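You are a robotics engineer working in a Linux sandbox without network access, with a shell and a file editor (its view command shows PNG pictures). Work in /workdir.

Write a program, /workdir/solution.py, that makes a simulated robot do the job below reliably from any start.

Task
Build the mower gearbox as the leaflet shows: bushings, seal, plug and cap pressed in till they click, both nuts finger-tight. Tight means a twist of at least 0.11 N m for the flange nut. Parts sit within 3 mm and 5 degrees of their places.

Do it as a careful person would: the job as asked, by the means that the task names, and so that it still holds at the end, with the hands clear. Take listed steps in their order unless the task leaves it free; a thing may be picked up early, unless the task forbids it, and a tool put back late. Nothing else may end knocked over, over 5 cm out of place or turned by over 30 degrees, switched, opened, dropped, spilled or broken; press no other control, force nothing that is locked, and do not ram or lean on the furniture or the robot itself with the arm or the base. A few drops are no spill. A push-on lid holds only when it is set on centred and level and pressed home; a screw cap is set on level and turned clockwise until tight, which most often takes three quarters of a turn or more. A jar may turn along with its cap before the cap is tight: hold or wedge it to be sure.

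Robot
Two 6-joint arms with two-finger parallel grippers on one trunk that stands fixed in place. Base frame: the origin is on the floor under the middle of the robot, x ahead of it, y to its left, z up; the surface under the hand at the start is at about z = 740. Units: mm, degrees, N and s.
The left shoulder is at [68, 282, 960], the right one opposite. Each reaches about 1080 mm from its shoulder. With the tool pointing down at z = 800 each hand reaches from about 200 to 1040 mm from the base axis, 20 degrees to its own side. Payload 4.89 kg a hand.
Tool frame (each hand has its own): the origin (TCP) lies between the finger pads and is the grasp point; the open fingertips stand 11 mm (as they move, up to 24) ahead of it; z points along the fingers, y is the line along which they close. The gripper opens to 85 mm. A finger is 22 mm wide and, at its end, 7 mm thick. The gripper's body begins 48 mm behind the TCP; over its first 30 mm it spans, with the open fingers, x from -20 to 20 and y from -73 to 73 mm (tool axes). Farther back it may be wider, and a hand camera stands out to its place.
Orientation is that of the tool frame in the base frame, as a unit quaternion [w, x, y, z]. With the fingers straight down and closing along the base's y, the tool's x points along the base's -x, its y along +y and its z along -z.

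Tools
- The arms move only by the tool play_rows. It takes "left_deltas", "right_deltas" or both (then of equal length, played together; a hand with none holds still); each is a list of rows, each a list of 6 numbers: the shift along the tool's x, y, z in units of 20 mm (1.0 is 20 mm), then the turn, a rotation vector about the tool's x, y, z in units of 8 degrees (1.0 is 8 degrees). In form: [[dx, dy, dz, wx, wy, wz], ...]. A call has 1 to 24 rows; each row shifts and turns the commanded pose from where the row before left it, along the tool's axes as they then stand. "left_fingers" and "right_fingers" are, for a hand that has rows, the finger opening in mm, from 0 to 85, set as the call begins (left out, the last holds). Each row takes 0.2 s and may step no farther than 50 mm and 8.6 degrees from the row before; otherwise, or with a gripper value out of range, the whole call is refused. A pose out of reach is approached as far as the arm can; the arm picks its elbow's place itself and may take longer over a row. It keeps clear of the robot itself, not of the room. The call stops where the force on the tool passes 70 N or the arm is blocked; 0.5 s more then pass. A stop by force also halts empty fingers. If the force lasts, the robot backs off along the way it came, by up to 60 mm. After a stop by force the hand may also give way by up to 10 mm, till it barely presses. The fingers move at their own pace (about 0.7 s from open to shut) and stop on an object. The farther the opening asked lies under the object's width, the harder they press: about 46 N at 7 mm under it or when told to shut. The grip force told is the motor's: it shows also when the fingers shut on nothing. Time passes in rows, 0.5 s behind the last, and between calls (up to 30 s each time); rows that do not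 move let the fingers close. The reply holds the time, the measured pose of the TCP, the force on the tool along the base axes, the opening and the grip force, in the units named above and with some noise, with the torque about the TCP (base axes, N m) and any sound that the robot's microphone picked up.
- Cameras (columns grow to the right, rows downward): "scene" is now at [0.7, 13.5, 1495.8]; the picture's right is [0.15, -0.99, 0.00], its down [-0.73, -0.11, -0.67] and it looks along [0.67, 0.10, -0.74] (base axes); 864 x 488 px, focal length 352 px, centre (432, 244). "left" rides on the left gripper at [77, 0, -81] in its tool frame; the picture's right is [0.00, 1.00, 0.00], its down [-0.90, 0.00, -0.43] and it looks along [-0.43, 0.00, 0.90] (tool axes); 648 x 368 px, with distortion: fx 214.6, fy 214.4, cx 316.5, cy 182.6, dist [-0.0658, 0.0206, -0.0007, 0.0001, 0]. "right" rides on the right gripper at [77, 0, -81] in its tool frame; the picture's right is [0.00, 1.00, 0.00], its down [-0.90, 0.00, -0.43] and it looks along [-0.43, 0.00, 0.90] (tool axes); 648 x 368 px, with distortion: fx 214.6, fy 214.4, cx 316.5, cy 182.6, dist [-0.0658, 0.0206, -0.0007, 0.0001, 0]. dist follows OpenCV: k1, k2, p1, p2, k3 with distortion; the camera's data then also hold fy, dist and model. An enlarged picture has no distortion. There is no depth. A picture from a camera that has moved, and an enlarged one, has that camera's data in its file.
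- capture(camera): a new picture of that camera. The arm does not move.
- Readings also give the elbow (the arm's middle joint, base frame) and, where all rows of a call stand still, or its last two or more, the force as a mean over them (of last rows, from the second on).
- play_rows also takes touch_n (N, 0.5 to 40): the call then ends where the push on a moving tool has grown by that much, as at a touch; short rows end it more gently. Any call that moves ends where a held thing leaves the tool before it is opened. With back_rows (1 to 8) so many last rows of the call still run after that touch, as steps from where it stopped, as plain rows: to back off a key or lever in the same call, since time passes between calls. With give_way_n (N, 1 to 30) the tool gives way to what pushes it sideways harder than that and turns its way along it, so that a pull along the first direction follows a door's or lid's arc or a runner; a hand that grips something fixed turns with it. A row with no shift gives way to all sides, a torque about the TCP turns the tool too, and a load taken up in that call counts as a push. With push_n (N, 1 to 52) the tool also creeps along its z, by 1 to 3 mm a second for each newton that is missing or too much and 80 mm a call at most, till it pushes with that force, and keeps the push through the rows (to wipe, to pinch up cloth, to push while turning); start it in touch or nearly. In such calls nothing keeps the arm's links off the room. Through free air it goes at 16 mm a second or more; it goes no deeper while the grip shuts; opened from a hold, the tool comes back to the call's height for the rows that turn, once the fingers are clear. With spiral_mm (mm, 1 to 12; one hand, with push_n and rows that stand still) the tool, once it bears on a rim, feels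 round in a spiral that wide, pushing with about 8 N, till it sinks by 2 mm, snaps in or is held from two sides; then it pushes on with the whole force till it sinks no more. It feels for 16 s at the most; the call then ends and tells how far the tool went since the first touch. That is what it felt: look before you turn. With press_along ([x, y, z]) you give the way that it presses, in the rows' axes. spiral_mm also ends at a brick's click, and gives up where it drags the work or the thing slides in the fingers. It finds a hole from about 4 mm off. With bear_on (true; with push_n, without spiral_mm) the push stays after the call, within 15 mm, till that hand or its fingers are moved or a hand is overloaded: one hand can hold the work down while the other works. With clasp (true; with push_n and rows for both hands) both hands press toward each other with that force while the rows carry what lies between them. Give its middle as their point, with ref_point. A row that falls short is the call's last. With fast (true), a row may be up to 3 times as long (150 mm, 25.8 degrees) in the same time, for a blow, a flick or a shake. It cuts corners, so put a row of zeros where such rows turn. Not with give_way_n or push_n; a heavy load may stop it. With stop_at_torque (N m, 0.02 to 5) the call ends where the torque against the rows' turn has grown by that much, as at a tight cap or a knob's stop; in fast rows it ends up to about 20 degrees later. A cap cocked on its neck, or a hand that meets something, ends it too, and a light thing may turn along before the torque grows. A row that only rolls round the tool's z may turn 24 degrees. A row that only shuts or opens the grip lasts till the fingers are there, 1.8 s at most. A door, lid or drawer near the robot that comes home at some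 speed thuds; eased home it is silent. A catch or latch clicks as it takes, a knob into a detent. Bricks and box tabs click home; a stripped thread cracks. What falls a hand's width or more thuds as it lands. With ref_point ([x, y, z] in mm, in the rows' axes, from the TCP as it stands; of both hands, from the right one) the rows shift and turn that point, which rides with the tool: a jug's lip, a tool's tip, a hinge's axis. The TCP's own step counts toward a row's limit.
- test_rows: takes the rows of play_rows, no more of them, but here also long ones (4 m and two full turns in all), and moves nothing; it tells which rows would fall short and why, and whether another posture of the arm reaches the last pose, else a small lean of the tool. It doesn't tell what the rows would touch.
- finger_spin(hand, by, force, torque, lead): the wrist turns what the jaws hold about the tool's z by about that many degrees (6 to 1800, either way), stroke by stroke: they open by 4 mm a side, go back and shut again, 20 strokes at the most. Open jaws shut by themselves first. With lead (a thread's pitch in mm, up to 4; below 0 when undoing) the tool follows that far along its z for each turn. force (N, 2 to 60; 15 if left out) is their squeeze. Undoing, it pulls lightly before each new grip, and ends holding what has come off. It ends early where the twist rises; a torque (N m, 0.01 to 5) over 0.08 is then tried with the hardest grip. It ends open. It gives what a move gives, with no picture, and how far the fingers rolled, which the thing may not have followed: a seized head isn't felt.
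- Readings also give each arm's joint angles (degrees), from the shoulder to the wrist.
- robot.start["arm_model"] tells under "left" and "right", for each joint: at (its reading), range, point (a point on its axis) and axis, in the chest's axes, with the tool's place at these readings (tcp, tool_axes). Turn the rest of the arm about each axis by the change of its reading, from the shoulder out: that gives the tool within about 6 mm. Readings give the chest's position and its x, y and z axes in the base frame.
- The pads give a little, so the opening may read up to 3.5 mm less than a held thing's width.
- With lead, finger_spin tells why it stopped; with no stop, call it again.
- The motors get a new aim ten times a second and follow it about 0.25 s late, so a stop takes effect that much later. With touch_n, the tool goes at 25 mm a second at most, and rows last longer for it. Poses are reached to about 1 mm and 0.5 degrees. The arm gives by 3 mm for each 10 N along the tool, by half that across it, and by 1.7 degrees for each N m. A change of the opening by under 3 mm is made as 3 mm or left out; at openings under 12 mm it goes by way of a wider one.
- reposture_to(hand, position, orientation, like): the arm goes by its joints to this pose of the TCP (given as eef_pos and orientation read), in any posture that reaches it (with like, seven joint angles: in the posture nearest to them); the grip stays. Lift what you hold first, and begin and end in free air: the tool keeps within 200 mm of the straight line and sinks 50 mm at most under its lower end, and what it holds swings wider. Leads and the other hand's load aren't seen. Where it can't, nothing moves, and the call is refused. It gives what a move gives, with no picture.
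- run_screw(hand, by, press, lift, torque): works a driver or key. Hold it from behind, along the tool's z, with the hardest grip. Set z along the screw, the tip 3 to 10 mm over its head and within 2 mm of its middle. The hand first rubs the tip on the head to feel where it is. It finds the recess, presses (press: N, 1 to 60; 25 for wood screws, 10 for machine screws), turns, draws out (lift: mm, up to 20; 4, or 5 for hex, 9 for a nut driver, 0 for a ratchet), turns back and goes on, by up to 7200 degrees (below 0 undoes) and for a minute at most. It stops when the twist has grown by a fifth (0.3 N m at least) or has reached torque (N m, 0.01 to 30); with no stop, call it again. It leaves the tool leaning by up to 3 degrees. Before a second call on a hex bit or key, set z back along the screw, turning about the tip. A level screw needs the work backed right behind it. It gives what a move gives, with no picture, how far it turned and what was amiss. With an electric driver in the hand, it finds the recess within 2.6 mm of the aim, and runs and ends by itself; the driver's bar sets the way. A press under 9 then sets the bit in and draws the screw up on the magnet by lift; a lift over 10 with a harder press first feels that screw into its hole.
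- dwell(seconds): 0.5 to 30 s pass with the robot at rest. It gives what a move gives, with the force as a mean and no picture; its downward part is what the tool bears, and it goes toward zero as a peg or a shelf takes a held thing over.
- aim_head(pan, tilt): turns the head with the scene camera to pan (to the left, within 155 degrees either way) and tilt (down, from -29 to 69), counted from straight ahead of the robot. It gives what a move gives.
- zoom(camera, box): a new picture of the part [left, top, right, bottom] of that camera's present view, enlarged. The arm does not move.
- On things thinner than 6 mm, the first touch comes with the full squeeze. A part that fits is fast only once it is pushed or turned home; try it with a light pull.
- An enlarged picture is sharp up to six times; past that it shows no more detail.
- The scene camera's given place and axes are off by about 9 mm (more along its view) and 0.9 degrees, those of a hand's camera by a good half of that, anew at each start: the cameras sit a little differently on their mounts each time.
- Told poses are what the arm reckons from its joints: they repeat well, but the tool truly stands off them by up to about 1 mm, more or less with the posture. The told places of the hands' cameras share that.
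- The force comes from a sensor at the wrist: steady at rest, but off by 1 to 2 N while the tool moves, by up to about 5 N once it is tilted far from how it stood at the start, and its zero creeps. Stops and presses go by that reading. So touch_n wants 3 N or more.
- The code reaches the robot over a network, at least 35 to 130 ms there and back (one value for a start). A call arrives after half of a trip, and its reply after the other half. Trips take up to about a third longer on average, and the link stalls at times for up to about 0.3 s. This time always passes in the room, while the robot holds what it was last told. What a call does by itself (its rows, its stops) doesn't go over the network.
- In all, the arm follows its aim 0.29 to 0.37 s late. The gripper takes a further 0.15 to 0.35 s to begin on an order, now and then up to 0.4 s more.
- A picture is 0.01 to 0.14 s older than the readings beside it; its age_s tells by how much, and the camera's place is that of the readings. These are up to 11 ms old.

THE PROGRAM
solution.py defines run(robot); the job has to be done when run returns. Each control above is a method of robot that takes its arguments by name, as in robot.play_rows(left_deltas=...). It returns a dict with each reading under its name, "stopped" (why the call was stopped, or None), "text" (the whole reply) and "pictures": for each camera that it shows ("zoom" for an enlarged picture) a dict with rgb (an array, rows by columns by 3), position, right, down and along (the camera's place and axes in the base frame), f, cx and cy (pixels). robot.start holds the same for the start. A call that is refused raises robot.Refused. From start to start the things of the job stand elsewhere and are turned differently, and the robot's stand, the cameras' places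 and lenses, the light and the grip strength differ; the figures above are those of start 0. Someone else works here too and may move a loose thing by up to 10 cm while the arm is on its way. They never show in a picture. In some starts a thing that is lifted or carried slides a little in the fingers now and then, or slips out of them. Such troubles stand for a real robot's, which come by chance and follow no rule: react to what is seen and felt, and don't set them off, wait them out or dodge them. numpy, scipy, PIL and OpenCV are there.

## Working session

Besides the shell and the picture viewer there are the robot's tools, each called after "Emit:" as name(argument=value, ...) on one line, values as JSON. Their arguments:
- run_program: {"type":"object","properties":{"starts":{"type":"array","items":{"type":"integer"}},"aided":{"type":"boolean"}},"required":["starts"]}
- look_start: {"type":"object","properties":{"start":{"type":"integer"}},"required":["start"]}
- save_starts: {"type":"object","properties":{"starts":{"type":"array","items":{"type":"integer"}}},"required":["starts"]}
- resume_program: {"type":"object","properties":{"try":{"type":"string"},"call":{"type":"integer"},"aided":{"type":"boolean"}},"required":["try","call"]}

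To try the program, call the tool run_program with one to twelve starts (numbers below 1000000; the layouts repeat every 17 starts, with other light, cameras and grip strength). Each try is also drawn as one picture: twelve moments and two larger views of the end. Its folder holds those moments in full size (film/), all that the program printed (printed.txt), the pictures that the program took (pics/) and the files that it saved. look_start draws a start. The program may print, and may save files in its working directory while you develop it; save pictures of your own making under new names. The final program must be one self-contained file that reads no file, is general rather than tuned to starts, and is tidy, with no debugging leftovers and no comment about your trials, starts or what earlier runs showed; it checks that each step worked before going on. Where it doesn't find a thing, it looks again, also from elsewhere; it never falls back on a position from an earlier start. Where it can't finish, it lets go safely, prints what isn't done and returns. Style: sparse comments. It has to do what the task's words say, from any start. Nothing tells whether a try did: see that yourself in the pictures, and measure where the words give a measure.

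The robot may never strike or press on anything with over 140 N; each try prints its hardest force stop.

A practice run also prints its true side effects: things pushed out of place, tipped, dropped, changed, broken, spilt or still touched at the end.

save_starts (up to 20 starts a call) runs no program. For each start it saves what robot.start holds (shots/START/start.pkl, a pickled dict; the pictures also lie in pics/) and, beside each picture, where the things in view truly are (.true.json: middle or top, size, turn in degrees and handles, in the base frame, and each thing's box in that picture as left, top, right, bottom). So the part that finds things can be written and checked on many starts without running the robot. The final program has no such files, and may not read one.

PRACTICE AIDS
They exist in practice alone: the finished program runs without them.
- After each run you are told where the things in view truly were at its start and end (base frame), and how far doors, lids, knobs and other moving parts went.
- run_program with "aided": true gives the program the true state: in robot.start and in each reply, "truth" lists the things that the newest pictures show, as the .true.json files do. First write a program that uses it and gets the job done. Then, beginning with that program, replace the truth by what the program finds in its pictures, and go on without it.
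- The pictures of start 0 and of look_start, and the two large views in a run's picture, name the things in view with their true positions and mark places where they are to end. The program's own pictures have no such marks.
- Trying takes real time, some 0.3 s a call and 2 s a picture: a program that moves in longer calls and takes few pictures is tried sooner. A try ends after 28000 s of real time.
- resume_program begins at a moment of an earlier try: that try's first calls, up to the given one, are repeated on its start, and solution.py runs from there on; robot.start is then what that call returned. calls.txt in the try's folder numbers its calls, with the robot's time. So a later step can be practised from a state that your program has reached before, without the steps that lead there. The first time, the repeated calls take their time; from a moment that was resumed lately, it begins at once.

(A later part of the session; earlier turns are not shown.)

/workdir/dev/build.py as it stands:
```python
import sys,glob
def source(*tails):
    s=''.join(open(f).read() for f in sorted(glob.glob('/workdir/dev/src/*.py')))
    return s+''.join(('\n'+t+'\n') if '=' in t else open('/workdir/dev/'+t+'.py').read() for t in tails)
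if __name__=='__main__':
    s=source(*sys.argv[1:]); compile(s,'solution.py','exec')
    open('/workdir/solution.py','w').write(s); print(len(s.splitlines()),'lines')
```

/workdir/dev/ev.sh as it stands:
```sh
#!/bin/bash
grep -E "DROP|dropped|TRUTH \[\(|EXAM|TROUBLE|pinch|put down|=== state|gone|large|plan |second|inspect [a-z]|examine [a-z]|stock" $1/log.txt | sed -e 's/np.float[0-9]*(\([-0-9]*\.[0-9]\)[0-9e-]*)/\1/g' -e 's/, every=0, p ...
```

View /tmp/a.png

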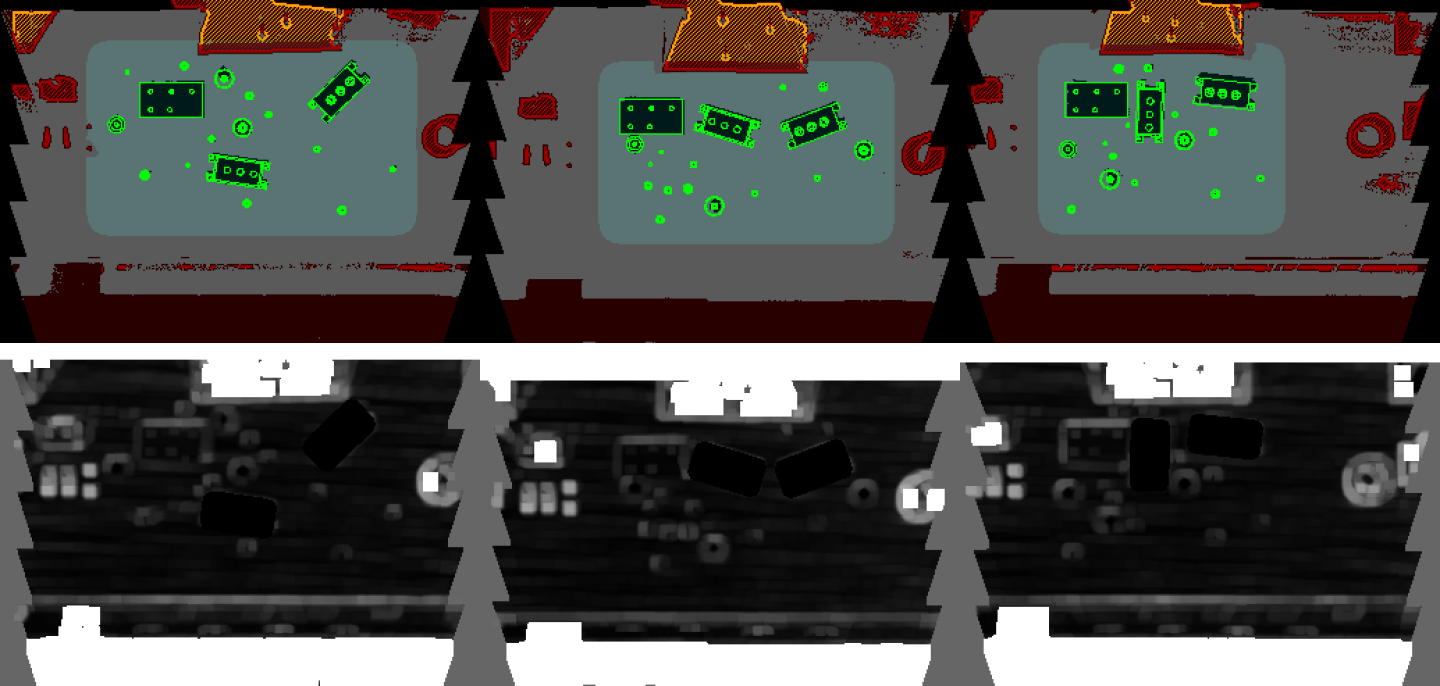

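```bash
cd /workdir; cp -r dev/src dev/src_023; python3 dev/build.py devhooks tail_run tail_inject tail_nasty "CHANCE=0.06; SCRIPT={12:(9,13,14),13:(1,7,12),14:(2,9,10),15:(7,9,15),16:(0,8,14),0:(7,8,9),1:(2,5,9),2:('case',7,13),3:(1,6,11),4:(8,9,14),5:(4,7,12),8:('case',0,9)}"
```

```text
2333 lines
```

Emit:
run_program(starts=[63,64,65,66,67,68,69,70,71,72,73,76], aided=true)

```text
start 63: the program ran to its end; ended at 909 s after 511 calls; force stops 0; side effects: none; picture: runs/023_start63/film.png
truly, at the start (base frame, mm): gear case middle [694.0, 74.0, 775.0], turned 82.0 degrees; input shaft middle [683.0, 342.0, 786.0], turned -167.0 degrees; idler shaft middle [925.0, 265.0, 773.0], turned -90.0 degrees; cluster gear middle [820.0, 62.0, 756.0], turned 44.0 degrees; output gear middle [962.0, 114.0, 784.0], turned 130.0 degrees; dowel pin middle [713.0, 219.0, 750.0], turned -162.0 degrees; dowel pin middle [980.0, 393.0, 750.0], turned 166.0 degrees; gear cover middle [922.0, -216.0, 762.0], turned 134.0 degrees; drive pulley middle [830.0, 423.0, 747.0], turned -13.0 degrees; bronze bushing middle [998.0, 228.0, 746.0], turned 62.0 degrees; bronze bushing middle [602.0, 48.0, 746.0], turned -163.0 degrees; bronze bushing middle [912.0, 42.0, 746.0], turned 143.0 degrees; flange nut middle [759.0, -153.0, 746.0], turned 38.0 degrees; flange nut middle [857.0, -14.0, 746.0], turned -97.0 degrees; oil seal middle [582.0, -225.0, 744.0], turned 46.0 degrees; vent plug middle [700.0, -371.0, 749.0], turned -48.0 degrees
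truly, at the end (base frame, mm): gear case middle [696.0, 73.0, 775.0], turned 81.0 degrees; input shaft middle [689.0, 29.0, 789.0], turned 96.0 degrees; idler shaft middle [695.0, 66.0, 770.0], turned 171.0 degrees; cluster gear middle [695.0, 66.0, 772.0], turned -50.0 degrees; output gear middle [701.0, 104.0, 787.0], turned 45.0 degrees; dowel pin middle [680.0, 155.0, 764.0], turned 114.0 degrees; dowel pin middle [712.0, -8.0, 764.0], turned -128.0 degrees; gear cover middle [696.0, 73.0, 787.0], turned 81.0 degrees; drive pulley middle [689.0, 29.0, 817.0], turned 156.0 degrees; bronze bushing middle [700.0, 104.0, 750.0], turned 154.0 degrees; bronze bushing middle [689.0, 29.0, 750.0], turned 129.0 degrees; bronze bushing middle [695.0, 67.0, 750.0], turned 62.0 degrees; flange nut middle [735.0, 146.0, 810.0], turned 112.0 degrees; flange nut middle [656.0, 1.0, 810.0], turned -70.0 degrees; oil seal middle [701.0, 104.0, 813.0], turned 111.0 degrees; vent plug middle [695.0, 66.0, 810.0], turned 39.0 degrees
The gearbox is built.
troubles: ['injected slip', 'a move ended early: stopped in row 5 (right hand): the held th', 'a move ended early: stopped in row 5 (right hand): the held th', 'injected slip', 'injected slip']

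start 64: the program ran to its end; ended at 859 s after 362 calls; force stops 0; side effects: none; picture: runs/023_start64/film.png
truly, at the start (base frame, mm): gear case middle [534.0, 37.0, 775.0], turned -162.0 degrees; input shaft middle [522.0, 311.0, 786.0], turned 57.0 degrees; idler shaft middle [775.0, 365.0, 773.0], turned -90.0 degrees; cluster gear middle [656.0, 225.0, 756.0], turned 139.0 degrees; output gear middle [683.0, 332.0, 784.0], turned 7.0 degrees; dowel pin middle [587.0, 521.0, 750.0], turned -10.0 degrees; dowel pin middle [796.0, 78.0, 750.0], turned 24.0 degrees; gear cover middle [777.0, -48.0, 762.0], turned -80.0 degrees; drive pulley middle [807.0, 232.0, 747.0], turned -159.0 degrees; bronze bushing middle [555.0, 427.0, 746.0], turned 130.0 degrees; bronze bushing middle [690.0, 130.0, 746.0], turned 56.0 degrees; bronze bushing middle [659.0, 509.0, 746.0], turned -177.0 degrees; flange nut middle [751.0, 126.0, 746.0], turned -68.0 degrees; flange nut middle [614.0, -73.0, 746.0], turned 95.0 degrees; oil seal middle [572.0, -119.0, 744.0], turned -29.0 degrees; vent plug middle [676.0, 21.0, 749.0], turned -35.0 degrees
truly, at the end (base frame, mm): gear case middle [534.0, 37.0, 775.0], turned -162.0 degrees; input shaft middle [522.0, 311.0, 786.0], turned 57.0 degrees; idler shaft middle [775.0, 365.0, 773.0], turned -90.0 degrees; cluster gear middle [656.0, 225.0, 756.0], turned 139.0 degrees; output gear middle [683.0, 332.0, 784.0], turned 7.0 degrees; dowel pin middle [587.0, 521.0, 750.0], turned -10.0 degrees; dowel pin middle [796.0, 78.0, 750.0], turned 24.0 degrees; gear cover middle [777.0, -48.0, 762.0], turned -80.0 degrees; drive pulley middle [807.0, 232.0, 747.0], turned -159.0 degrees; bronze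 bushing middle [590.0, 34.0, 758.0], turned 80.0 degrees; bronze bushing middle [577.0, 51.0, 750.0], turned 90.0 degrees; bronze bushing middle [659.0, 509.0, 746.0], turned -177.0 degrees; flange nut middle [751.0, 126.0, 746.0], turned -68.0 degrees; flange nut middle [614.0, -73.0, 746.0], turned 95.0 degrees; oil seal middle [572.0, -119.0, 744.0], turned -29.0 degrees; vent plug middle [676.0, 21.0, 749.0], turned -35.0 degrees
Stopped 1 the bushing is not where it was
troubles: ['injected slip', 'the bushing cannot be stood up', 'the bushing cannot be stood up', 'the bushing cannot be stood up', 'the bushing is not where it was', 'something is in the way of the bushing', 'something is in the way of the bushing', 'the bushing is not where it was', 'the bushing cannot be stood up', 'the bushing cannot be stood up']

start 65: the program ran to its end; ended at 993 s after 380 calls; force stops 0; side effects: none; picture: runs/023_start65/film.png
truly, at the start (base frame, mm): gear case middle [825.0, 48.0, 775.0], turned -107.0 degrees; input shaft middle [644.0, 161.0, 786.0], turned -38.0 degrees; idler shaft middle [875.0, 265.0, 773.0], turned -90.0 degrees; cluster gear middle [755.0, -346.0, 756.0], turned 8.0 degrees; output gear middle [595.0, 85.0, 784.0], turned -79.0 degrees; dowel pin middle [749.0, 237.0, 750.0], turned 146.0 degrees; dowel pin middle [715.0, 268.0, 750.0], turned -55.0 degrees; gear cover middle [825.0, -202.0, 762.0], turned -69.0 degrees; drive pulley middle [771.0, 314.0, 747.0], turned 105.0 degrees; bronze bushing middle [555.0, 241.0, 746.0], turned -82.0 degrees; bronze bushing middle [639.0, 218.0, 746.0], turned 89.0 degrees; bronze bushing middle [652.0, 275.0, 746.0], turned 99.0 degrees; flange nut middle [675.0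, -212.0, 746.0], turned 113.0 degrees; flange nut middle [631.0, -32.0, 746.0], turned -79.0 degrees; oil seal middle [937.0, -230.0, 744.0], turned 149.0 degrees; vent plug middle [937.0, -114.0, 749.0], turned -120.0 degrees
truly, at the end (base frame, mm): gear case middle [599.0, -165.0, 775.0], turned -107.0 degrees; input shaft middle [644.0, 161.0, 786.0], turned -38.0 degrees; idler shaft middle [875.0, 265.0, 773.0], turned -90.0 degrees; cluster gear middle [755.0, -346.0, 756.0], turned 8.0 degrees; output gear middle [595.0, 85.0, 784.0], turned -79.0 degrees; dowel pin middle [749.0, 237.0, 750.0], turned 146.0 degrees; dowel pin middle [715.0, 268.0, 750.0], turned -55.0 degrees; gear cover middle [825.0, -202.0, 762.0], turned -69.0 degrees; drive pulley middle [771.0, 314.0, 747.0], turned 105.0 degrees; bronze bushing middle [601.0, -158.0, 750.0], turned -145.0 degrees; bronze bushing middle [612.0, -122.0, 750.0], turned 27.0 degrees; bronze bushing middle [595.0, -109.0, 758.0], turned 150.0 degrees; flange nut middle [675.0, -212.0, 746.0], turned 113.0 degrees; flange nut middle [631.0, -32.0, 746.0], turned -79.0 degrees; push cap middle [714.0, 145.0, 746.0], turned 2.0 degrees; pivot nut middle [710.0, 500.0, 748.0], turned -90.0 degrees
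Stopped 2 the bushing cannot be stood up
troubles: ['injected slip', 'the bushing cannot be stood up', 'the bushing cannot be stood up', 'the bushing cannot be stood up', 'the bushing cannot be stood up', 'the bushing cannot be stood up', 'the bushing cannot be stood up', 'the bushing cannot be stood up', 'the bushing cannot be stood up', 'the bushing cannot be stood up']

start 66: the program ran to its end; ended at 979 s after 502 calls; force stops 0; side effects: none; picture: runs/023_start66/film.png
truly, at the start (base frame, mm): gear case middle [584.0, -87.0, 775.0], turned -173.0 degrees; input shaft middle [913.0, 207.0, 786.0], turned 17.0 degrees; idler shaft middle [825.0, 165.0, 773.0], turned -90.0 degrees; cluster gear middle [831.0, -206.0, 756.0], turned 5.0 degrees; output gear middle [722.0, 108.0, 784.0], turned 143.0 degrees; dowel pin middle [811.0, -50.0, 750.0], turned -61.0 degrees; dowel pin middle [865.0, -18.0, 750.0], turned 131.0 degrees; gear cover middle [807.0, -365.0, 762.0], turned 98.0 degrees; drive pulley middle [562.0, 94.0, 747.0], turned 85.0 degrees; bronze bushing middle [879.0, 58.0, 746.0], turned 77.0 degrees; bronze bushing middle [746.0, -98.0, 746.0], turned 83.0 degrees; bronze bushing middle [680.0, 213.0, 746.0], turned -81.0 degrees; flange nut middle [711.0, -11.0, 746.0], turned -146.0 degrees; flange nut middle [858.0, -114.0, 746.0], turned 9.0 degrees; oil seal middle [649.0, -336.0, 744.0], turned -66.0 degrees; vent plug middle [708.0, -367.0, 749.0], turned -2.0 degrees
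truly, at the end (base frame, mm): gear case middle [584.0, -88.0, 775.0], turned -172.0 degrees; input shaft middle [629.0, -82.0, 789.0], turned 22.0 degrees; idler shaft middle [591.0, -87.0, 770.0], turned -67.0 degrees; cluster gear middle [592.0, -87.0, 772.0], turned 1.0 degrees; output gear middle [554.0, -92.0, 787.0], turned 163.0 degrees; dowel pin middle [658.0, -50.0, 764.0], turned 125.0 degrees; gear cover middle [585.0, -89.0, 787.0], turned -172.0 degrees; drive pulley middle [629.0, -83.0, 817.0], turned 82.0 degrees; bronze bushing middle [553.0, -92.0, 750.0], turned 100.0 degrees; bronze bushing middle [629.0, -82.0, 750.0], turned 77.0 degrees; bronze bushing middle [591.0, -87.0, 750.0], turned -73.0 degrees; flange nut middle [665.0, -105.0, 810.0], turned -143.0 degrees; flange nut middle [503.0, -71.0, 810.0], turned 37.0 degrees; oil seal middle [554.0, -93.0, 813.0], turned -58.0 degrees; vent plug middle [592.0, -88.0, 810.0], turned 6.0 degrees; push cap middle [629.0, -82.0, 831.0], turned 172.0 degrees
The gearbox is built.
troubles: ['injected slip', 'injected slip', 'injected slip', 'injected slip']

start 67: the program ran to its end; ended at 906 s after 330 calls; force stops 0; side effects: none; picture: runs/023_start67/film.png
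truly, at the start (base frame, mm): gear case middle [656.0, 57.0, 775.0], turned -84.0 degrees; input shaft middle [511.0, 315.0, 786.0], turned -130.0 degrees; idler shaft middle [775.0, 265.0, 773.0], turned -90.0 degrees; cluster gear middle [666.0, -137.0, 756.0], turned -18.0 degrees; output gear middle [808.0, 58.0, 784.0], turned 124.0 degrees; dowel pin middle [722.0, 438.0, 750.0], turned 55.0 degrees; dowel pin middle [839.0, 326.0, 750.0], turned -107.0 degrees; gear cover middle [776.0, -227.0, 762.0], turned 74.0 degrees; drive pulley middle [800.0, 142.0, 747.0], turned -74.0 degrees; bronze bushing middle [495.0, 95.0, 746.0], turned 28.0 degrees; bronze bushing middle [775.0, 424.0, 746.0], turned 87.0 degrees; bronze bushing middle [505.0, -49.0, 746.0], turned 27.0 degrees; flange nut middle [566.0, 73.0, 746.0], turned -143.0 degrees; flange nut middle [576.0, 32.0, 746.0], turned -152.0 degrees; oil seal middle [829.0, -34.0, 744.0], turned -176.0 degrees; vent plug middle [574.0, -129.0, 749.0], turned 67.0 degrees
truly, at the end (base frame, mm): gear case middle [656.0, 57.0, 775.0], turned -84.0 degrees; input shaft middle [511.0, 315.0, 786.0], turned -130.0 degrees; idler shaft middle [775.0, 265.0, 773.0], turned -90.0 degrees; cluster gear middle [666.0, -137.0, 756.0], turned -18.0 degrees; output gear middle [808.0, 58.0, 784.0], turned 124.0 degrees; dowel pin middle [722.0, 438.0, 750.0], turned 55.0 degrees; dowel pin middle [839.0, 326.0, 750.0], turned -107.0 degrees; gear cover middle [776.0, -227.0, 762.0], turned 74.0 degrees; drive pulley middle [800.0, 142.0, 747.0], turned -74.0 degrees; bronze bushing middle [683.0, 8.0, 758.0], turned 86.0 degrees; bronze bushing middle [775.0, 424.0, 746.0], turned 87.0 degrees; bronze bushing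 middle [505.0, -49.0, 746.0], turned 27.0 degrees; flange nut middle [566.0, 73.0, 746.0], turned -143.0 degrees; flange nut middle [576.0, 32.0, 746.0], turned -152.0 degrees; oil seal middle [829.0, -34.0, 744.0], turned -176.0 degrees; vent plug middle [574.0, -129.0, 749.0], turned 67.0 degrees
Stopped 0 the bushing cannot be stood up
troubles: ['injected slip', 'the bushing cannot be stood up', 'the bushing cannot be stood up', 'the bushing cannot be stood up', 'the bushing cannot be stood up', 'the bushing cannot be stood up', 'the bushing cannot be stood up', 'the bushing cannot be stood up', 'the bushing cannot be stood up', 'the bushing cannot be stood up']

start 68: the program ran to its end; ended at 1455 s after 677 calls; force stops 0; side effects: none; picture: runs/023_start68/film.png
truly, at the start (base frame, mm): gear case middle [576.0, 249.0, 775.0], turned -85.0 degrees; input shaft middle [821.0, 218.0, 786.0], turned -161.0 degrees; idler shaft middle [825.0, 365.0, 773.0], turned -90.0 degrees; cluster gear middle [756.0, -200.0, 756.0], turned 165.0 degrees; output gear middle [825.0, 307.0, 790.0], turned -90.0 degrees; dowel pin middle [826.0, 525.0, 750.0], turned 39.0 degrees; dowel pin middle [705.0, 334.0, 750.0], turned -40.0 degrees; gear cover middle [811.0, -14.0, 762.0], turned 115.0 degrees; drive pulley middle [659.0, 539.0, 747.0], turned -35.0 degrees; bronze bushing middle [676.0, 283.0, 746.0], turned 116.0 degrees; bronze bushing middle [796.0, 163.0, 746.0], turned -30.0 degrees; bronze bushing middle [667.0, 409.0, 746.0], turned -155.0 degrees; flange nut middle [706.0, 196.0, 746.0], turned -11.0 degrees; flange nut middle [576.0, -153.0, 746.0], turned 65.0 degrees; oil seal middle [636.0, -36.0, 744.0], turned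 -114.0 degrees; vent plug middle [502.0, -55.0, 749.0], turned 111.0 degrees
truly, at the end (base frame, mm): gear case middle [576.0, 249.0, 775.0], turned -85.0 degrees; input shaft middle [465.0, 28.0, 786.0], turned 134.0 degrees; idler shaft middle [478.0, 184.0, 767.0], turned 91.0 degrees; cluster gear middle [490.0, -152.0, 756.0], turned -165.0 degrees; output gear middle [562.0, 76.0, 784.0], turned 165.0 degrees; dowel pin middle [549.0, 290.0, 757.0], turned 35.0 degrees; dowel pin middle [647.0, 76.0, 750.0], turned 133.0 degrees; gear cover middle [811.0, -14.0, 762.0], turned 115.0 degrees; drive pulley middle [659.0, 539.0, 747.0], turned -35.0 degrees; bronze bushing middle [572.0, 294.0, 750.0], turned 31.0 degrees; bronze bushing middle [579.0, 218.0, 750.0], turned -145.0 degrees; bronze bushing middle [576.0, 256.0, 750.0], turned 152.0 degrees; flange nut middle [706.0, 196.0, 746.0], turned -11.0 degrees; flange nut middle [576.0, -153.0, 746.0], turned 65.0 degrees; oil seal middle [636.0, -36.0, 744.0], turned -114.0 degrees; vent plug middle [502.0, -55.0, 749.0], turned 111.0 degrees
Stopped 3 the dowel pin cannot be stood up
troubles: ['the cluster gear is not where it was', 'injected slip', 'injected slip', 'the dowel pin cannot be stood up', 'the dowel pin cannot be stood up', 'the dowel pin cannot be stood up', 'the dowel pin cannot be stood up', 'the dowel pin cannot be stood up', 'the dowel pin is not where it was', 'the dowel pin cannot be stood up']

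start 69: the program ran to its end; ended at 1134 s after 453 calls; force stops 0; side effects: none; picture: runs/023_start69/film.png
truly, at the start (base frame, mm): gear case middle [770.0, 197.0, 775.0], turned -8.0 degrees; input shaft middle [940.0, 239.0, 786.0], turned 115.0 degrees; idler shaft middle [875.0, 365.0, 773.0], turned -90.0 degrees; cluster gear middle [612.0, -50.0, 756.0], turned 87.0 degrees; output gear middle [918.0, 146.0, 784.0], turned 172.0 degrees; dowel pin middle [676.0, 434.0, 750.0], turned -66.0 degrees; dowel pin middle [873.0, 521.0, 750.0], turned 109.0 degrees; gear cover middle [831.0, -147.0, 762.0], turned -128.0 degrees; drive pulley middle [707.0, 342.0, 747.0], turned -56.0 degrees; bronze bushing middle [796.0, 508.0, 746.0], turned -159.0 degrees; bronze bushing middle [731.0, 74.0, 746.0], turned -107.0 degrees; bronze bushing middle [826.0, 116.0, 746.0], turned 75.0 degrees; flange nut middle [686.0, -255.0, 746.0], turned -176.0 degrees; flange nut middle [779.0, 28.0, 746.0], turned -4.0 degrees; oil seal middle [937.0, 66.0, 744.0], turned 156.0 degrees; vent plug middle [721.0, 116.0, 749.0], turned 81.0 degrees
truly, at the end (base frame, mm): gear case middle [770.0, 197.0, 775.0], turned -8.0 degrees; input shaft middle [940.0, 239.0, 786.0], turned 115.0 degrees; idler shaft middle [875.0, 365.0, 773.0], turned -90.0 degrees; cluster gear middle [612.0, -50.0, 756.0], turned 87.0 degrees; output gear middle [918.0, 146.0, 784.0], turned 172.0 degrees; dowel pin middle [676.0, 434.0, 750.0], turned -66.0 degrees; dowel pin middle [873.0, 521.0, 750.0], turned 109.0 degrees; gear cover middle [831.0, -147.0, 762.0], turned -128.0 degrees; drive pulley middle [707.0, 342.0, 747.0], turned -56.0 degrees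; bronze bushing middle [721.0, 224.0, 758.0], turned 161.0 degrees; bronze bushing middle [763.0, 198.0, 750.0], turned 145.0 degrees; bronze bushing middle [725.0, 203.0, 750.0], turned 157.0 degrees; flange nut middle [686.0, -255.0, 746.0], turned -176.0 degrees; flange nut middle [779.0, 28.0, 746.0], turned -4.0 degrees; oil seal middle [937.0, 66.0, 744.0], turned 156.0 degrees; vent plug middle [721.0, 116.0, 749.0], turned 81.0 degrees
Stopped 2 the bushing cannot be stood up
troubles: ['injected slip', 'injected slip', 'injected slip', 'the bushing cannot be stood up', 'the bushing cannot be stood up', 'the bushing cannot be stood up', 'the bushing cannot be stood up', 'the bushing cannot be stood up', 'the bushing cannot be stood up', 'the bushing cannot be stood up']

start 70: the program ran to its end; ended at 1304 s after 602 calls; force stops 0; side effects: none; picture: runs/023_start70/film.png
truly, at the start (base frame, mm): gear case middle [855.0, -20.0, 775.0], turned -97.0 degrees; input shaft middle [550.0, 166.0, 786.0], turned -18.0 degrees; idler shaft middle [875.0, 215.0, 773.0], turned -90.0 degrees; cluster gear middle [670.0, -135.0, 756.0], turned 32.0 degrees; output gear middle [680.0, 117.0, 784.0], turned 129.0 degrees; dowel pin middle [722.0, 213.0, 750.0], turned 7.0 degrees; dowel pin middle [773.0, 138.0, 750.0], turned -45.0 degrees; gear cover middle [823.0, -266.0, 762.0], turned 90.0 degrees; drive pulley middle [792.0, 363.0, 747.0], turned 113.0 degrees; bronze bushing middle [937.0, 218.0, 746.0], turned -78.0 degrees; bronze bushing middle [522.0, 54.0, 746.0], turned 39.0 degrees; bronze bushing middle [985.0, 271.0, 746.0], turned -138.0 degrees; flange nut middle [550.0, -288.0, 746.0], turned -126.0 degrees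; flange nut middle [684.0, -274.0, 746.0], turned 21.0 degrees; oil seal middle [604.0, -209.0, 744.0], turned -17.0 degrees; vent plug middle [666.0, -1.0, 749.0], turned -105.0 degrees
truly, at the end (base frame, mm): gear case middle [551.0, -79.0, 775.0], turned -111.0 degrees; input shaft middle [567.0, -37.0, 789.0], turned -127.0 degrees; idler shaft middle [554.0, -73.0, 770.0], turned 159.0 degrees; cluster gear middle [554.0, -73.0, 772.0], turned 76.0 degrees; output gear middle [540.0, -108.0, 787.0], turned -59.0 degrees; dowel pin middle [553.0, 4.0, 765.0], turned -87.0 degrees; dowel pin middle [550.0, -162.0, 764.0], turned 147.0 degrees; gear cover middle [551.0, -79.0, 787.0], turned -111.0 degrees; drive pulley middle [567.0, -36.0, 817.0], turned 173.0 degrees; bronze bushing middle [554.0, -73.0, 750.0], turned -143.0 degrees; bronze bushing middle [567.0, -37.0, 750.0], turned -22.0 degrees; bronze bushing middle [540.0, -108.0, 750.0], turned 156.0 degrees; flange nut middle [605.0, -16.0, 810.0], turned -79.0 degrees; flange nut middle [497.0, -142.0, 810.0], turned 99.0 degrees; oil seal middle [540.0, -108.0, 813.0], turned 75.0 degrees; vent plug middle [554.0, -72.0, 810.0], turned -66.0 degrees
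The gearbox is built.
troubles: ['injected slip', 'a move ended early: stopped in row 6 (left hand): the held thi', 'a move ended early: stopped in row 5 (left hand): the held thi', 'a move ended early: stopped in row 6 (left hand): the held thi', 'injected slip', 'injected slip']

start 71: the program ran to its end; ended at 2730 s after 1400 calls; force stops 0; side effects: none; picture: runs/023_start71/film.png
truly, at the start (base frame, mm): gear case middle [608.0, 101.0, 775.0], turned -3.0 degrees; input shaft middle [907.0, 491.0, 786.0], turned -28.0 degrees; idler shaft middle [875.0, 365.0, 773.0], turned -90.0 degrees; cluster gear middle [738.0, -52.0, 756.0], turned -171.0 degrees; output gear middle [798.0, 82.0, 784.0], turned 149.0 degrees; dowel pin middle [865.0, 242.0, 750.0], turned -105.0 degrees; dowel pin middle [925.0, 87.0, 750.0], turned -58.0 degrees; gear cover middle [840.0, -126.0, 762.0], turned 81.0 degrees; drive pulley middle [734.0, 296.0, 747.0], turned 45.0 degrees; bronze bushing middle [654.0, 448.0, 746.0], turned 37.0 degrees; bronze bushing middle [728.0, 179.0, 746.0], turned -73.0 degrees; bronze bushing middle [734.0, 435.0, 746.0], turned -145.0 degrees; flange nut middle [877.0, 102.0, 746.0], turned 69.0 degrees; flange nut middle [671.0, -131.0, 746.0], turned -66.0 degrees; oil seal middle [859.0, 179.0, 744.0], turned -130.0 degrees; vent plug middle [742.0, -215.0, 749.0], turned -38.0 degrees
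truly, at the end (base frame, mm): gear case middle [608.0, 101.0, 775.0], turned -3.0 degrees; input shaft middle [563.0, 103.0, 789.0], turned -49.0 degrees; idler shaft middle [601.0, 101.0, 770.0], turned -104.0 degrees; cluster gear middle [602.0, 101.0, 772.0], turned 169.0 degrees; output gear middle [639.0, 99.0, 787.0], turned 153.0 degrees; dowel pin middle [688.0, 125.0, 764.0], turned -37.0 degrees; gear cover middle [609.0, 101.0, 787.0], turned -3.0 degrees; drive pulley middle [564.0, 103.0, 816.0], turned 11.0 degrees; bronze bushing middle [601.0, 101.0, 750.0], turned -62.0 degrees; bronze bushing middle [563.0, 103.0, 750.0], turned -61.0 degrees; bronze bushing middle [639.0, 99.0, 750.0], turned -165.0 degrees; flange nut middle [684.0, 69.0, 810.0], turned -93.0 degrees; flange nut middle [532.0, 133.0, 810.0], turned -92.0 degrees; oil seal middle [640.0, 99.0, 813.0], turned -119.0 degrees; vent plug middle [602.0, 101.0, 810.0], turned -40.0 degrees; push cap middle [563.0, 103.0, 831.0], turned 14.0 degrees
The gearbox is built.
troubles: ['injected slip', 'a move ended early: stopped in row 6 (right hand): the held th', 'the bushing is not where it was', 'injected slip', 'a move ended early: stopped in row 5 (right hand): the held th', 'a move ended early: stopped in row 8 (left hand): the held thi', 'a move ended early: stopped in row 4 (right hand): the held th', 'a move ended early: stopped in row 6 (right hand): the held th', 'injected slip', 'the flange nut is not where it was']

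start 72: the program ran to its end; ended at 3051 s after 1480 calls; force stops 0; side effects: none; picture: runs/023_start72/film.png
truly, at the start (base frame, mm): gear case middle [688.0, -42.0, 775.0], turned -95.0 degrees; input shaft middle [783.0, 91.0, 786.0], turned 67.0 degrees; idler shaft middle [825.0, 215.0, 773.0], turned -90.0 degrees; cluster gear middle [545.0, 53.0, 756.0], turned 60.0 degrees; output gear middle [889.0, 314.0, 784.0], turned -116.0 degrees; dowel pin middle [877.0, 22.0, 750.0], turned -85.0 degrees; dowel pin middle [792.0, -42.0, 750.0], turned -143.0 degrees; gear cover middle [670.0, -353.0, 762.0], turned -102.0 degrees; drive pulley middle [793.0, 12.0, 747.0], turned -172.0 degrees; bronze bushing middle [648.0, 119.0, 746.0], turned 153.0 degrees; bronze bushing middle [618.0, 210.0, 746.0], turned 87.0 degrees; bronze bushing middle [542.0, -88.0, 746.0], turned -150.0 degrees; flange nut middle [766.0, -365.0, 746.0], turned -119.0 degrees; flange nut middle [465.0, -27.0, 746.0], turned -2.0 degrees; oil seal middle [776.0, -81.0, 744.0], turned 21.0 degrees; vent plug middle [633.0, -165.0, 749.0], turned -179.0 degrees
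truly, at the end (base frame, mm): gear case middle [689.0, -39.0, 775.0], turned -95.0 degrees; input shaft middle [693.0, 6.0, 789.0], turned 99.0 degrees; idler shaft middle [690.0, -33.0, 770.0], turned -66.0 degrees; cluster gear middle [690.0, -32.0, 772.0], turned -19.0 degrees; output gear middle [686.0, -70.0, 787.0], turned 63.0 degrees; dowel pin middle [671.0, 15.0, 757.0], turned -147.0 degrees; dowel pin middle [710.0, -119.0, 764.0], turned 32.0 degrees; gear cover middle [670.0, -353.0, 762.0], turned -102.0 degrees; drive pulley middle [793.0, 12.0, 747.0], turned -172.0 degrees; bronze bushing middle [693.0, 5.0, 750.0], turned 73.0 degrees; bronze bushing middle [686.0, -70.0, 750.0], turned 7.0 degrees; bronze bushing middle [690.0, -32.0, 750.0], turned -93.0 degrees; flange nut middle [766.0, -365.0, 746.0], turned -119.0 degrees; flange nut middle [465.0, -27.0, 746.0], turned -2.0 degrees; oil seal middle [776.0, -81.0, 744.0], turned 21.0 degrees; vent plug middle [633.0, -165.0, 749.0], turned -179.0 degrees
Stopped 8 the dowel pin cannot be stood up
troubles: ['the bushing is not where it was', 'injected slip', 'the dowel pin is not where it was', 'the dowel pin cannot be stood up', 'the dowel pin cannot be stood up', 'the dowel pin cannot be stood up', 'the dowel pin cannot be stood up', 'the dowel pin was not found', 'the dowel pin cannot be stood up', 'the dowel pin cannot be stood up']

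start 73: the program ran to its end; ended at 1396 s after 627 calls; force stops 0; side effects: none; picture: runs/023_start73/film.png
truly, at the start (base frame, mm): gear case middle [695.0, 50.0, 775.0], turned -90.0 degrees; input shaft middle [657.0, 339.0, 786.0], turned -38.0 degrees; idler shaft middle [825.0, 265.0, 773.0], turned -90.0 degrees; cluster gear middle [616.0, -88.0, 756.0], turned -162.0 degrees; output gear middle [781.0, 129.0, 784.0], turned 178.0 degrees; dowel pin middle [817.0, 394.0, 750.0], turned 171.0 degrees; dowel pin middle [674.0, 168.0, 750.0], turned -67.0 degrees; gear cover middle [503.0, 14.0, 762.0], turned -79.0 degrees; drive pulley middle [573.0, 177.0, 747.0], turned 168.0 degrees; bronze bushing middle [876.0, 96.0, 746.0], turned 54.0 degrees; bronze bushing middle [780.0, 18.0, 746.0], turned -168.0 degrees; bronze bushing middle [544.0, 387.0, 746.0], turned -39.0 degrees; flange nut middle [615.0, 82.0, 746.0], turned 50.0 degrees; flange nut middle [790.0, -163.0, 746.0], turned 18.0 degrees; oil seal middle [760.0, -315.0, 744.0], turned 148.0 degrees; vent plug middle [463.0, -219.0, 749.0], turned -122.0 degrees
truly, at the end (base frame, mm): 
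Stopped 3 the dowel pin cannot be stood up
troubles: ['injected slip', 'injected slip', 'the dowel pin cannot be stood up', 'the dowel pin cannot be stood up', 'the dowel pin cannot be stood up', 'the dowel pin cannot be stood up', 'the dowel pin cannot be stood up', 'the dowel pin cannot be stood up', 'the dowel pin cannot be stood up', 'the dowel pin cannot be stood up']

start 76: the program ran to its end; ended at 1116 s after 401 calls; force stops 0; side effects: none; picture: runs/023_start76/film.png
truly, at the start (base frame, mm): gear case middle [865.0, 212.0, 775.0], turned -3.0 degrees; input shaft middle [990.0, 301.0, 786.0], turned 70.0 degrees; idler shaft middle [925.0, 365.0, 773.0], turned -90.0 degrees; cluster gear middle [784.0, 112.0, 756.0], turned -63.0 degrees; output gear middle [671.0, 326.0, 784.0], turned -137.0 degrees; dowel pin middle [828.0, 275.0, 750.0], turned -83.0 degrees; dowel pin middle [775.0, 341.0, 750.0], turned -102.0 degrees; gear cover middle [917.0, -4.0, 762.0], turned -96.0 degrees; drive pulley middle [758.0, 447.0, 747.0], turned -140.0 degrees; bronze bushing middle [807.0, 30.0, 746.0], turned -25.0 degrees; bronze bushing middle [586.0, 437.0, 746.0], turned -74.0 degrees; bronze bushing middle [993.0, 216.0, 746.0], turned 43.0 degrees; flange nut middle [662.0, 256.0, 746.0], turned -133.0 degrees; flange nut middle [674.0, -106.0, 746.0], turned 90.0 degrees; oil seal middle [628.0, 22.0, 744.0], turned 7.0 degrees; vent plug middle [857.0, 140.0, 749.0], turned -32.0 degrees
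truly, at the end (base frame, mm): gear case middle [646.0, 172.0, 775.0], turned -20.0 degrees; input shaft middle [990.0, 301.0, 786.0], turned 70.0 degrees; idler shaft middle [925.0, 365.0, 773.0], turned -90.0 degrees; cluster gear middle [784.0, 112.0, 756.0], turned -63.0 degrees; output gear middle [671.0, 326.0, 784.0], turned -137.0 degrees; dowel pin middle [828.0, 275.0, 750.0], turned -83.0 degrees; dowel pin middle [775.0, 341.0, 750.0], turned -102.0 degrees; gear cover middle [917.0, -4.0, 762.0], turned -96.0 degrees; drive pulley middle [758.0, 447.0, 747.0], turned -140.0 degrees; bronze bushing middle [701.0, 173.0, 758.0], turned -72.0 degrees; bronze bushing middle [586.0, 437.0, 746.0], turned -74.0 degrees; bronze bushing middle [993.0, 216.0, 746.0], turned 43.0 degrees; flange nut middle [662.0, 256.0, 746.0], turned -133.0 degrees; flange nut middle [673.0, -106.0, 746.0], turned 90.0 degrees; oil seal middle [628.0, 22.0, 744.0], turned 7.0 degrees; vent plug middle [857.0, 140.0, 749.0], turned -32.0 degrees
Stopped 0 the bushing cannot be stood up
troubles: ['injected slip', 'injected slip', 'the bushing cannot be stood up', 'the bushing cannot be stood up', 'the bushing cannot be stood up', 'the bushing cannot be stood up', 'the bushing cannot be stood up', 'the bushing cannot be stood up', 'the bushing cannot be stood up', 'the bushing cannot be stood up']
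```

```bash
cd /workdir; for s in 63 64 65 66 67 68 69 70 71 72 73 76; do echo "$s crash=$(grep -c CRASH runs/023_start$s/log.txt) rake=$(grep -c ' rake ' runs/023_start$s/log.txt) drops=$(grep -c ^DROP runs/023_start$s/log.txt) real=$(grep -c 'TROUBLE a move ended early: stopped in row' runs/023_start$s/log.txt)"; done; for s in 64 67; do echo == $s; grep -E "DROP|EXAM|TROUBLE|pinch|rake|push_n=5 " runs/023_start$s/log.txt | sed -e 's/np.float[0-9]*(\([-0-9]*\.[0-9]\)[0-9e-]*)/\1/g' | cut -c1-150 | head -22; done
```

```text
63 crash=0 rake=0 drops=3 real=2
64 crash=0 rake=0 drops=1 real=0
65 crash=0 rake=0 drops=1 real=0
66 crash=0 rake=0 drops=4 real=0
67 crash=0 rake=0 drops=1 real=0
68 crash=0 rake=0 drops=2 real=0
69 crash=0 rake=0 drops=3 real=0
70 crash=0 rake=0 drops=3 real=3
71 crash=0 rake=2 drops=3 real=8
72 crash=0 rake=1 drops=1 real=0
73 crash=0 rake=0 drops=2 real=0
76 crash=0 rake=0 drops=2 real=0
== 64
DROP nasty bushing at [589.42  34.33 839.63] in case [-51.5  20.5  24. ]
      TROUBLE injected slip 
EXAM bushing True lean=0 [589.43  34.65 758.34] true=[([590.0, 34.0, 758.0], 0), ([577.0, 51.0, 750.0], 0)]
      TROUBLE the bushing cannot be stood up 
EXAM bushing True lean=0 [589.49  34.65 758.14] true=[([590.0, 34.0, 758.0], 0), ([577.0, 51.0, 750.0], 0)]
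      TROUBLE the bushing cannot be stood up 
EXAM bushing True lean=0 [589.44  34.81 758.47] true=[([590.0, 34.0, 758.0], 0), ([577.0, 51.0, 750.0], 0)]
      TROUBLE the bushing cannot be stood up 
EXAM bushing True lean=78 [822.87 -25.8  739.51] true=[]
      pinch bushing right -6.83 0.00 Grip(tip=9.4, width=21.9, every=0, phase=0, x=0.3, y=-0.0, squeeze=10) 37.99 10.49
      TROUBLE the bushing is not where it was 
EXAM bushing False lean=67 [677.78 219.32 750.01] true=[]
EXAM bushing False lean=180 [679.72  17.83 746.45] true=[]
EXAM bushing True lean=77 [833.18 -78.99 735.29] true=[]
      pinch bushing right -11.44 0.00 Grip(tip=9.6, width=21.9, every=0, phase=0, x=0.5, y=-0.0, squeeze=10) 37.99 10.47
      TROUBLE something is in the way of the bushing 
      pinch bushing right -12.76 0.00 Grip(tip=9.6, width=21.9, every=0, phase=0, x=-1.0, y=0.0, squeeze=10) 37.99 10.47
      TROUBLE something is in the way of the bushing 
      pinch bushing right -14.99 0.00 Grip(tip=9.6, width=21.9, every=0, phase=0, x=-1.0, y=0.0, squeeze=10) 37.99 10.47
      TROUBLE the bushing is not where it was 
EXAM bushing True lean=0 [589.63  34.72 758.47] true=[([590.0, 34.0, 758.0], 0), ([577.0, 51.0, 750.0], 0)]
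      TROUBLE the bushing cannot be stood up 
== 67
DROP nasty bushing at [682.32   8.91 840.17] in case [51.5 20.5 24. ]
      TROUBLE injected slip 
EXAM bushing True lean=0 [683.28   8.22 758.1 ] true=[([683.0, 8.0, 758.0], 0)]
      TROUBLE the bushing cannot be stood up 
EXAM bushing True lean=0 [683.45   8.56 758.13] true=[([683.0, 8.0, 758.0], 0)]
      TROUBLE the bushing cannot be stood up 
EXAM bushing True lean=0 [683.22   8.38 758.56] true=[([683.0, 8.0, 758.0], 0)]
      TROUBLE the bushing cannot be stood up 
EXAM bushing True lean=0 [683.13   8.6  757.99] true=[([683.0, 8.0, 758.0], 0)]
      TROUBLE the bushing cannot be stood up 
EXAM bushing True lean=0 [683.24   8.34 758.38] true=[([683.0, 8.0, 758.0], 0)]
      TROUBLE the bushing cannot be stood up 
EXAM bushing False lean=67 [ 835.97 -187.52  749.91] true=[]
EXAM bushing False lean=67 [ 821.1  -237.71  749.92] true=[]
EXAM bushing False lean=67 [ 814.63 -275.89  749.83] true=[]
EXAM bushing True lean=0 [683.41   8.55 758.46] true=[([683.0, 8.0, 758.0], 0)]
      TROUBLE the bushing cannot be stood up 
EXAM bushing True lean=0 [683.41   8.12 758.07] true=[([683.0, 8.0, 758.0], 0)]
      TROUBLE the bushing cannot be stood up 
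EXAM bushing True lean=0 [683.52   8.48 758.04] true=[([683.0, 8.0, 758.0], 0)]
      TROUBLE the bushing cannot be stood up 
EXAM bushing True lean=0 [683.34   8.11 758.49] true=[([683.0, 8.0, 758.0], 0)]
```

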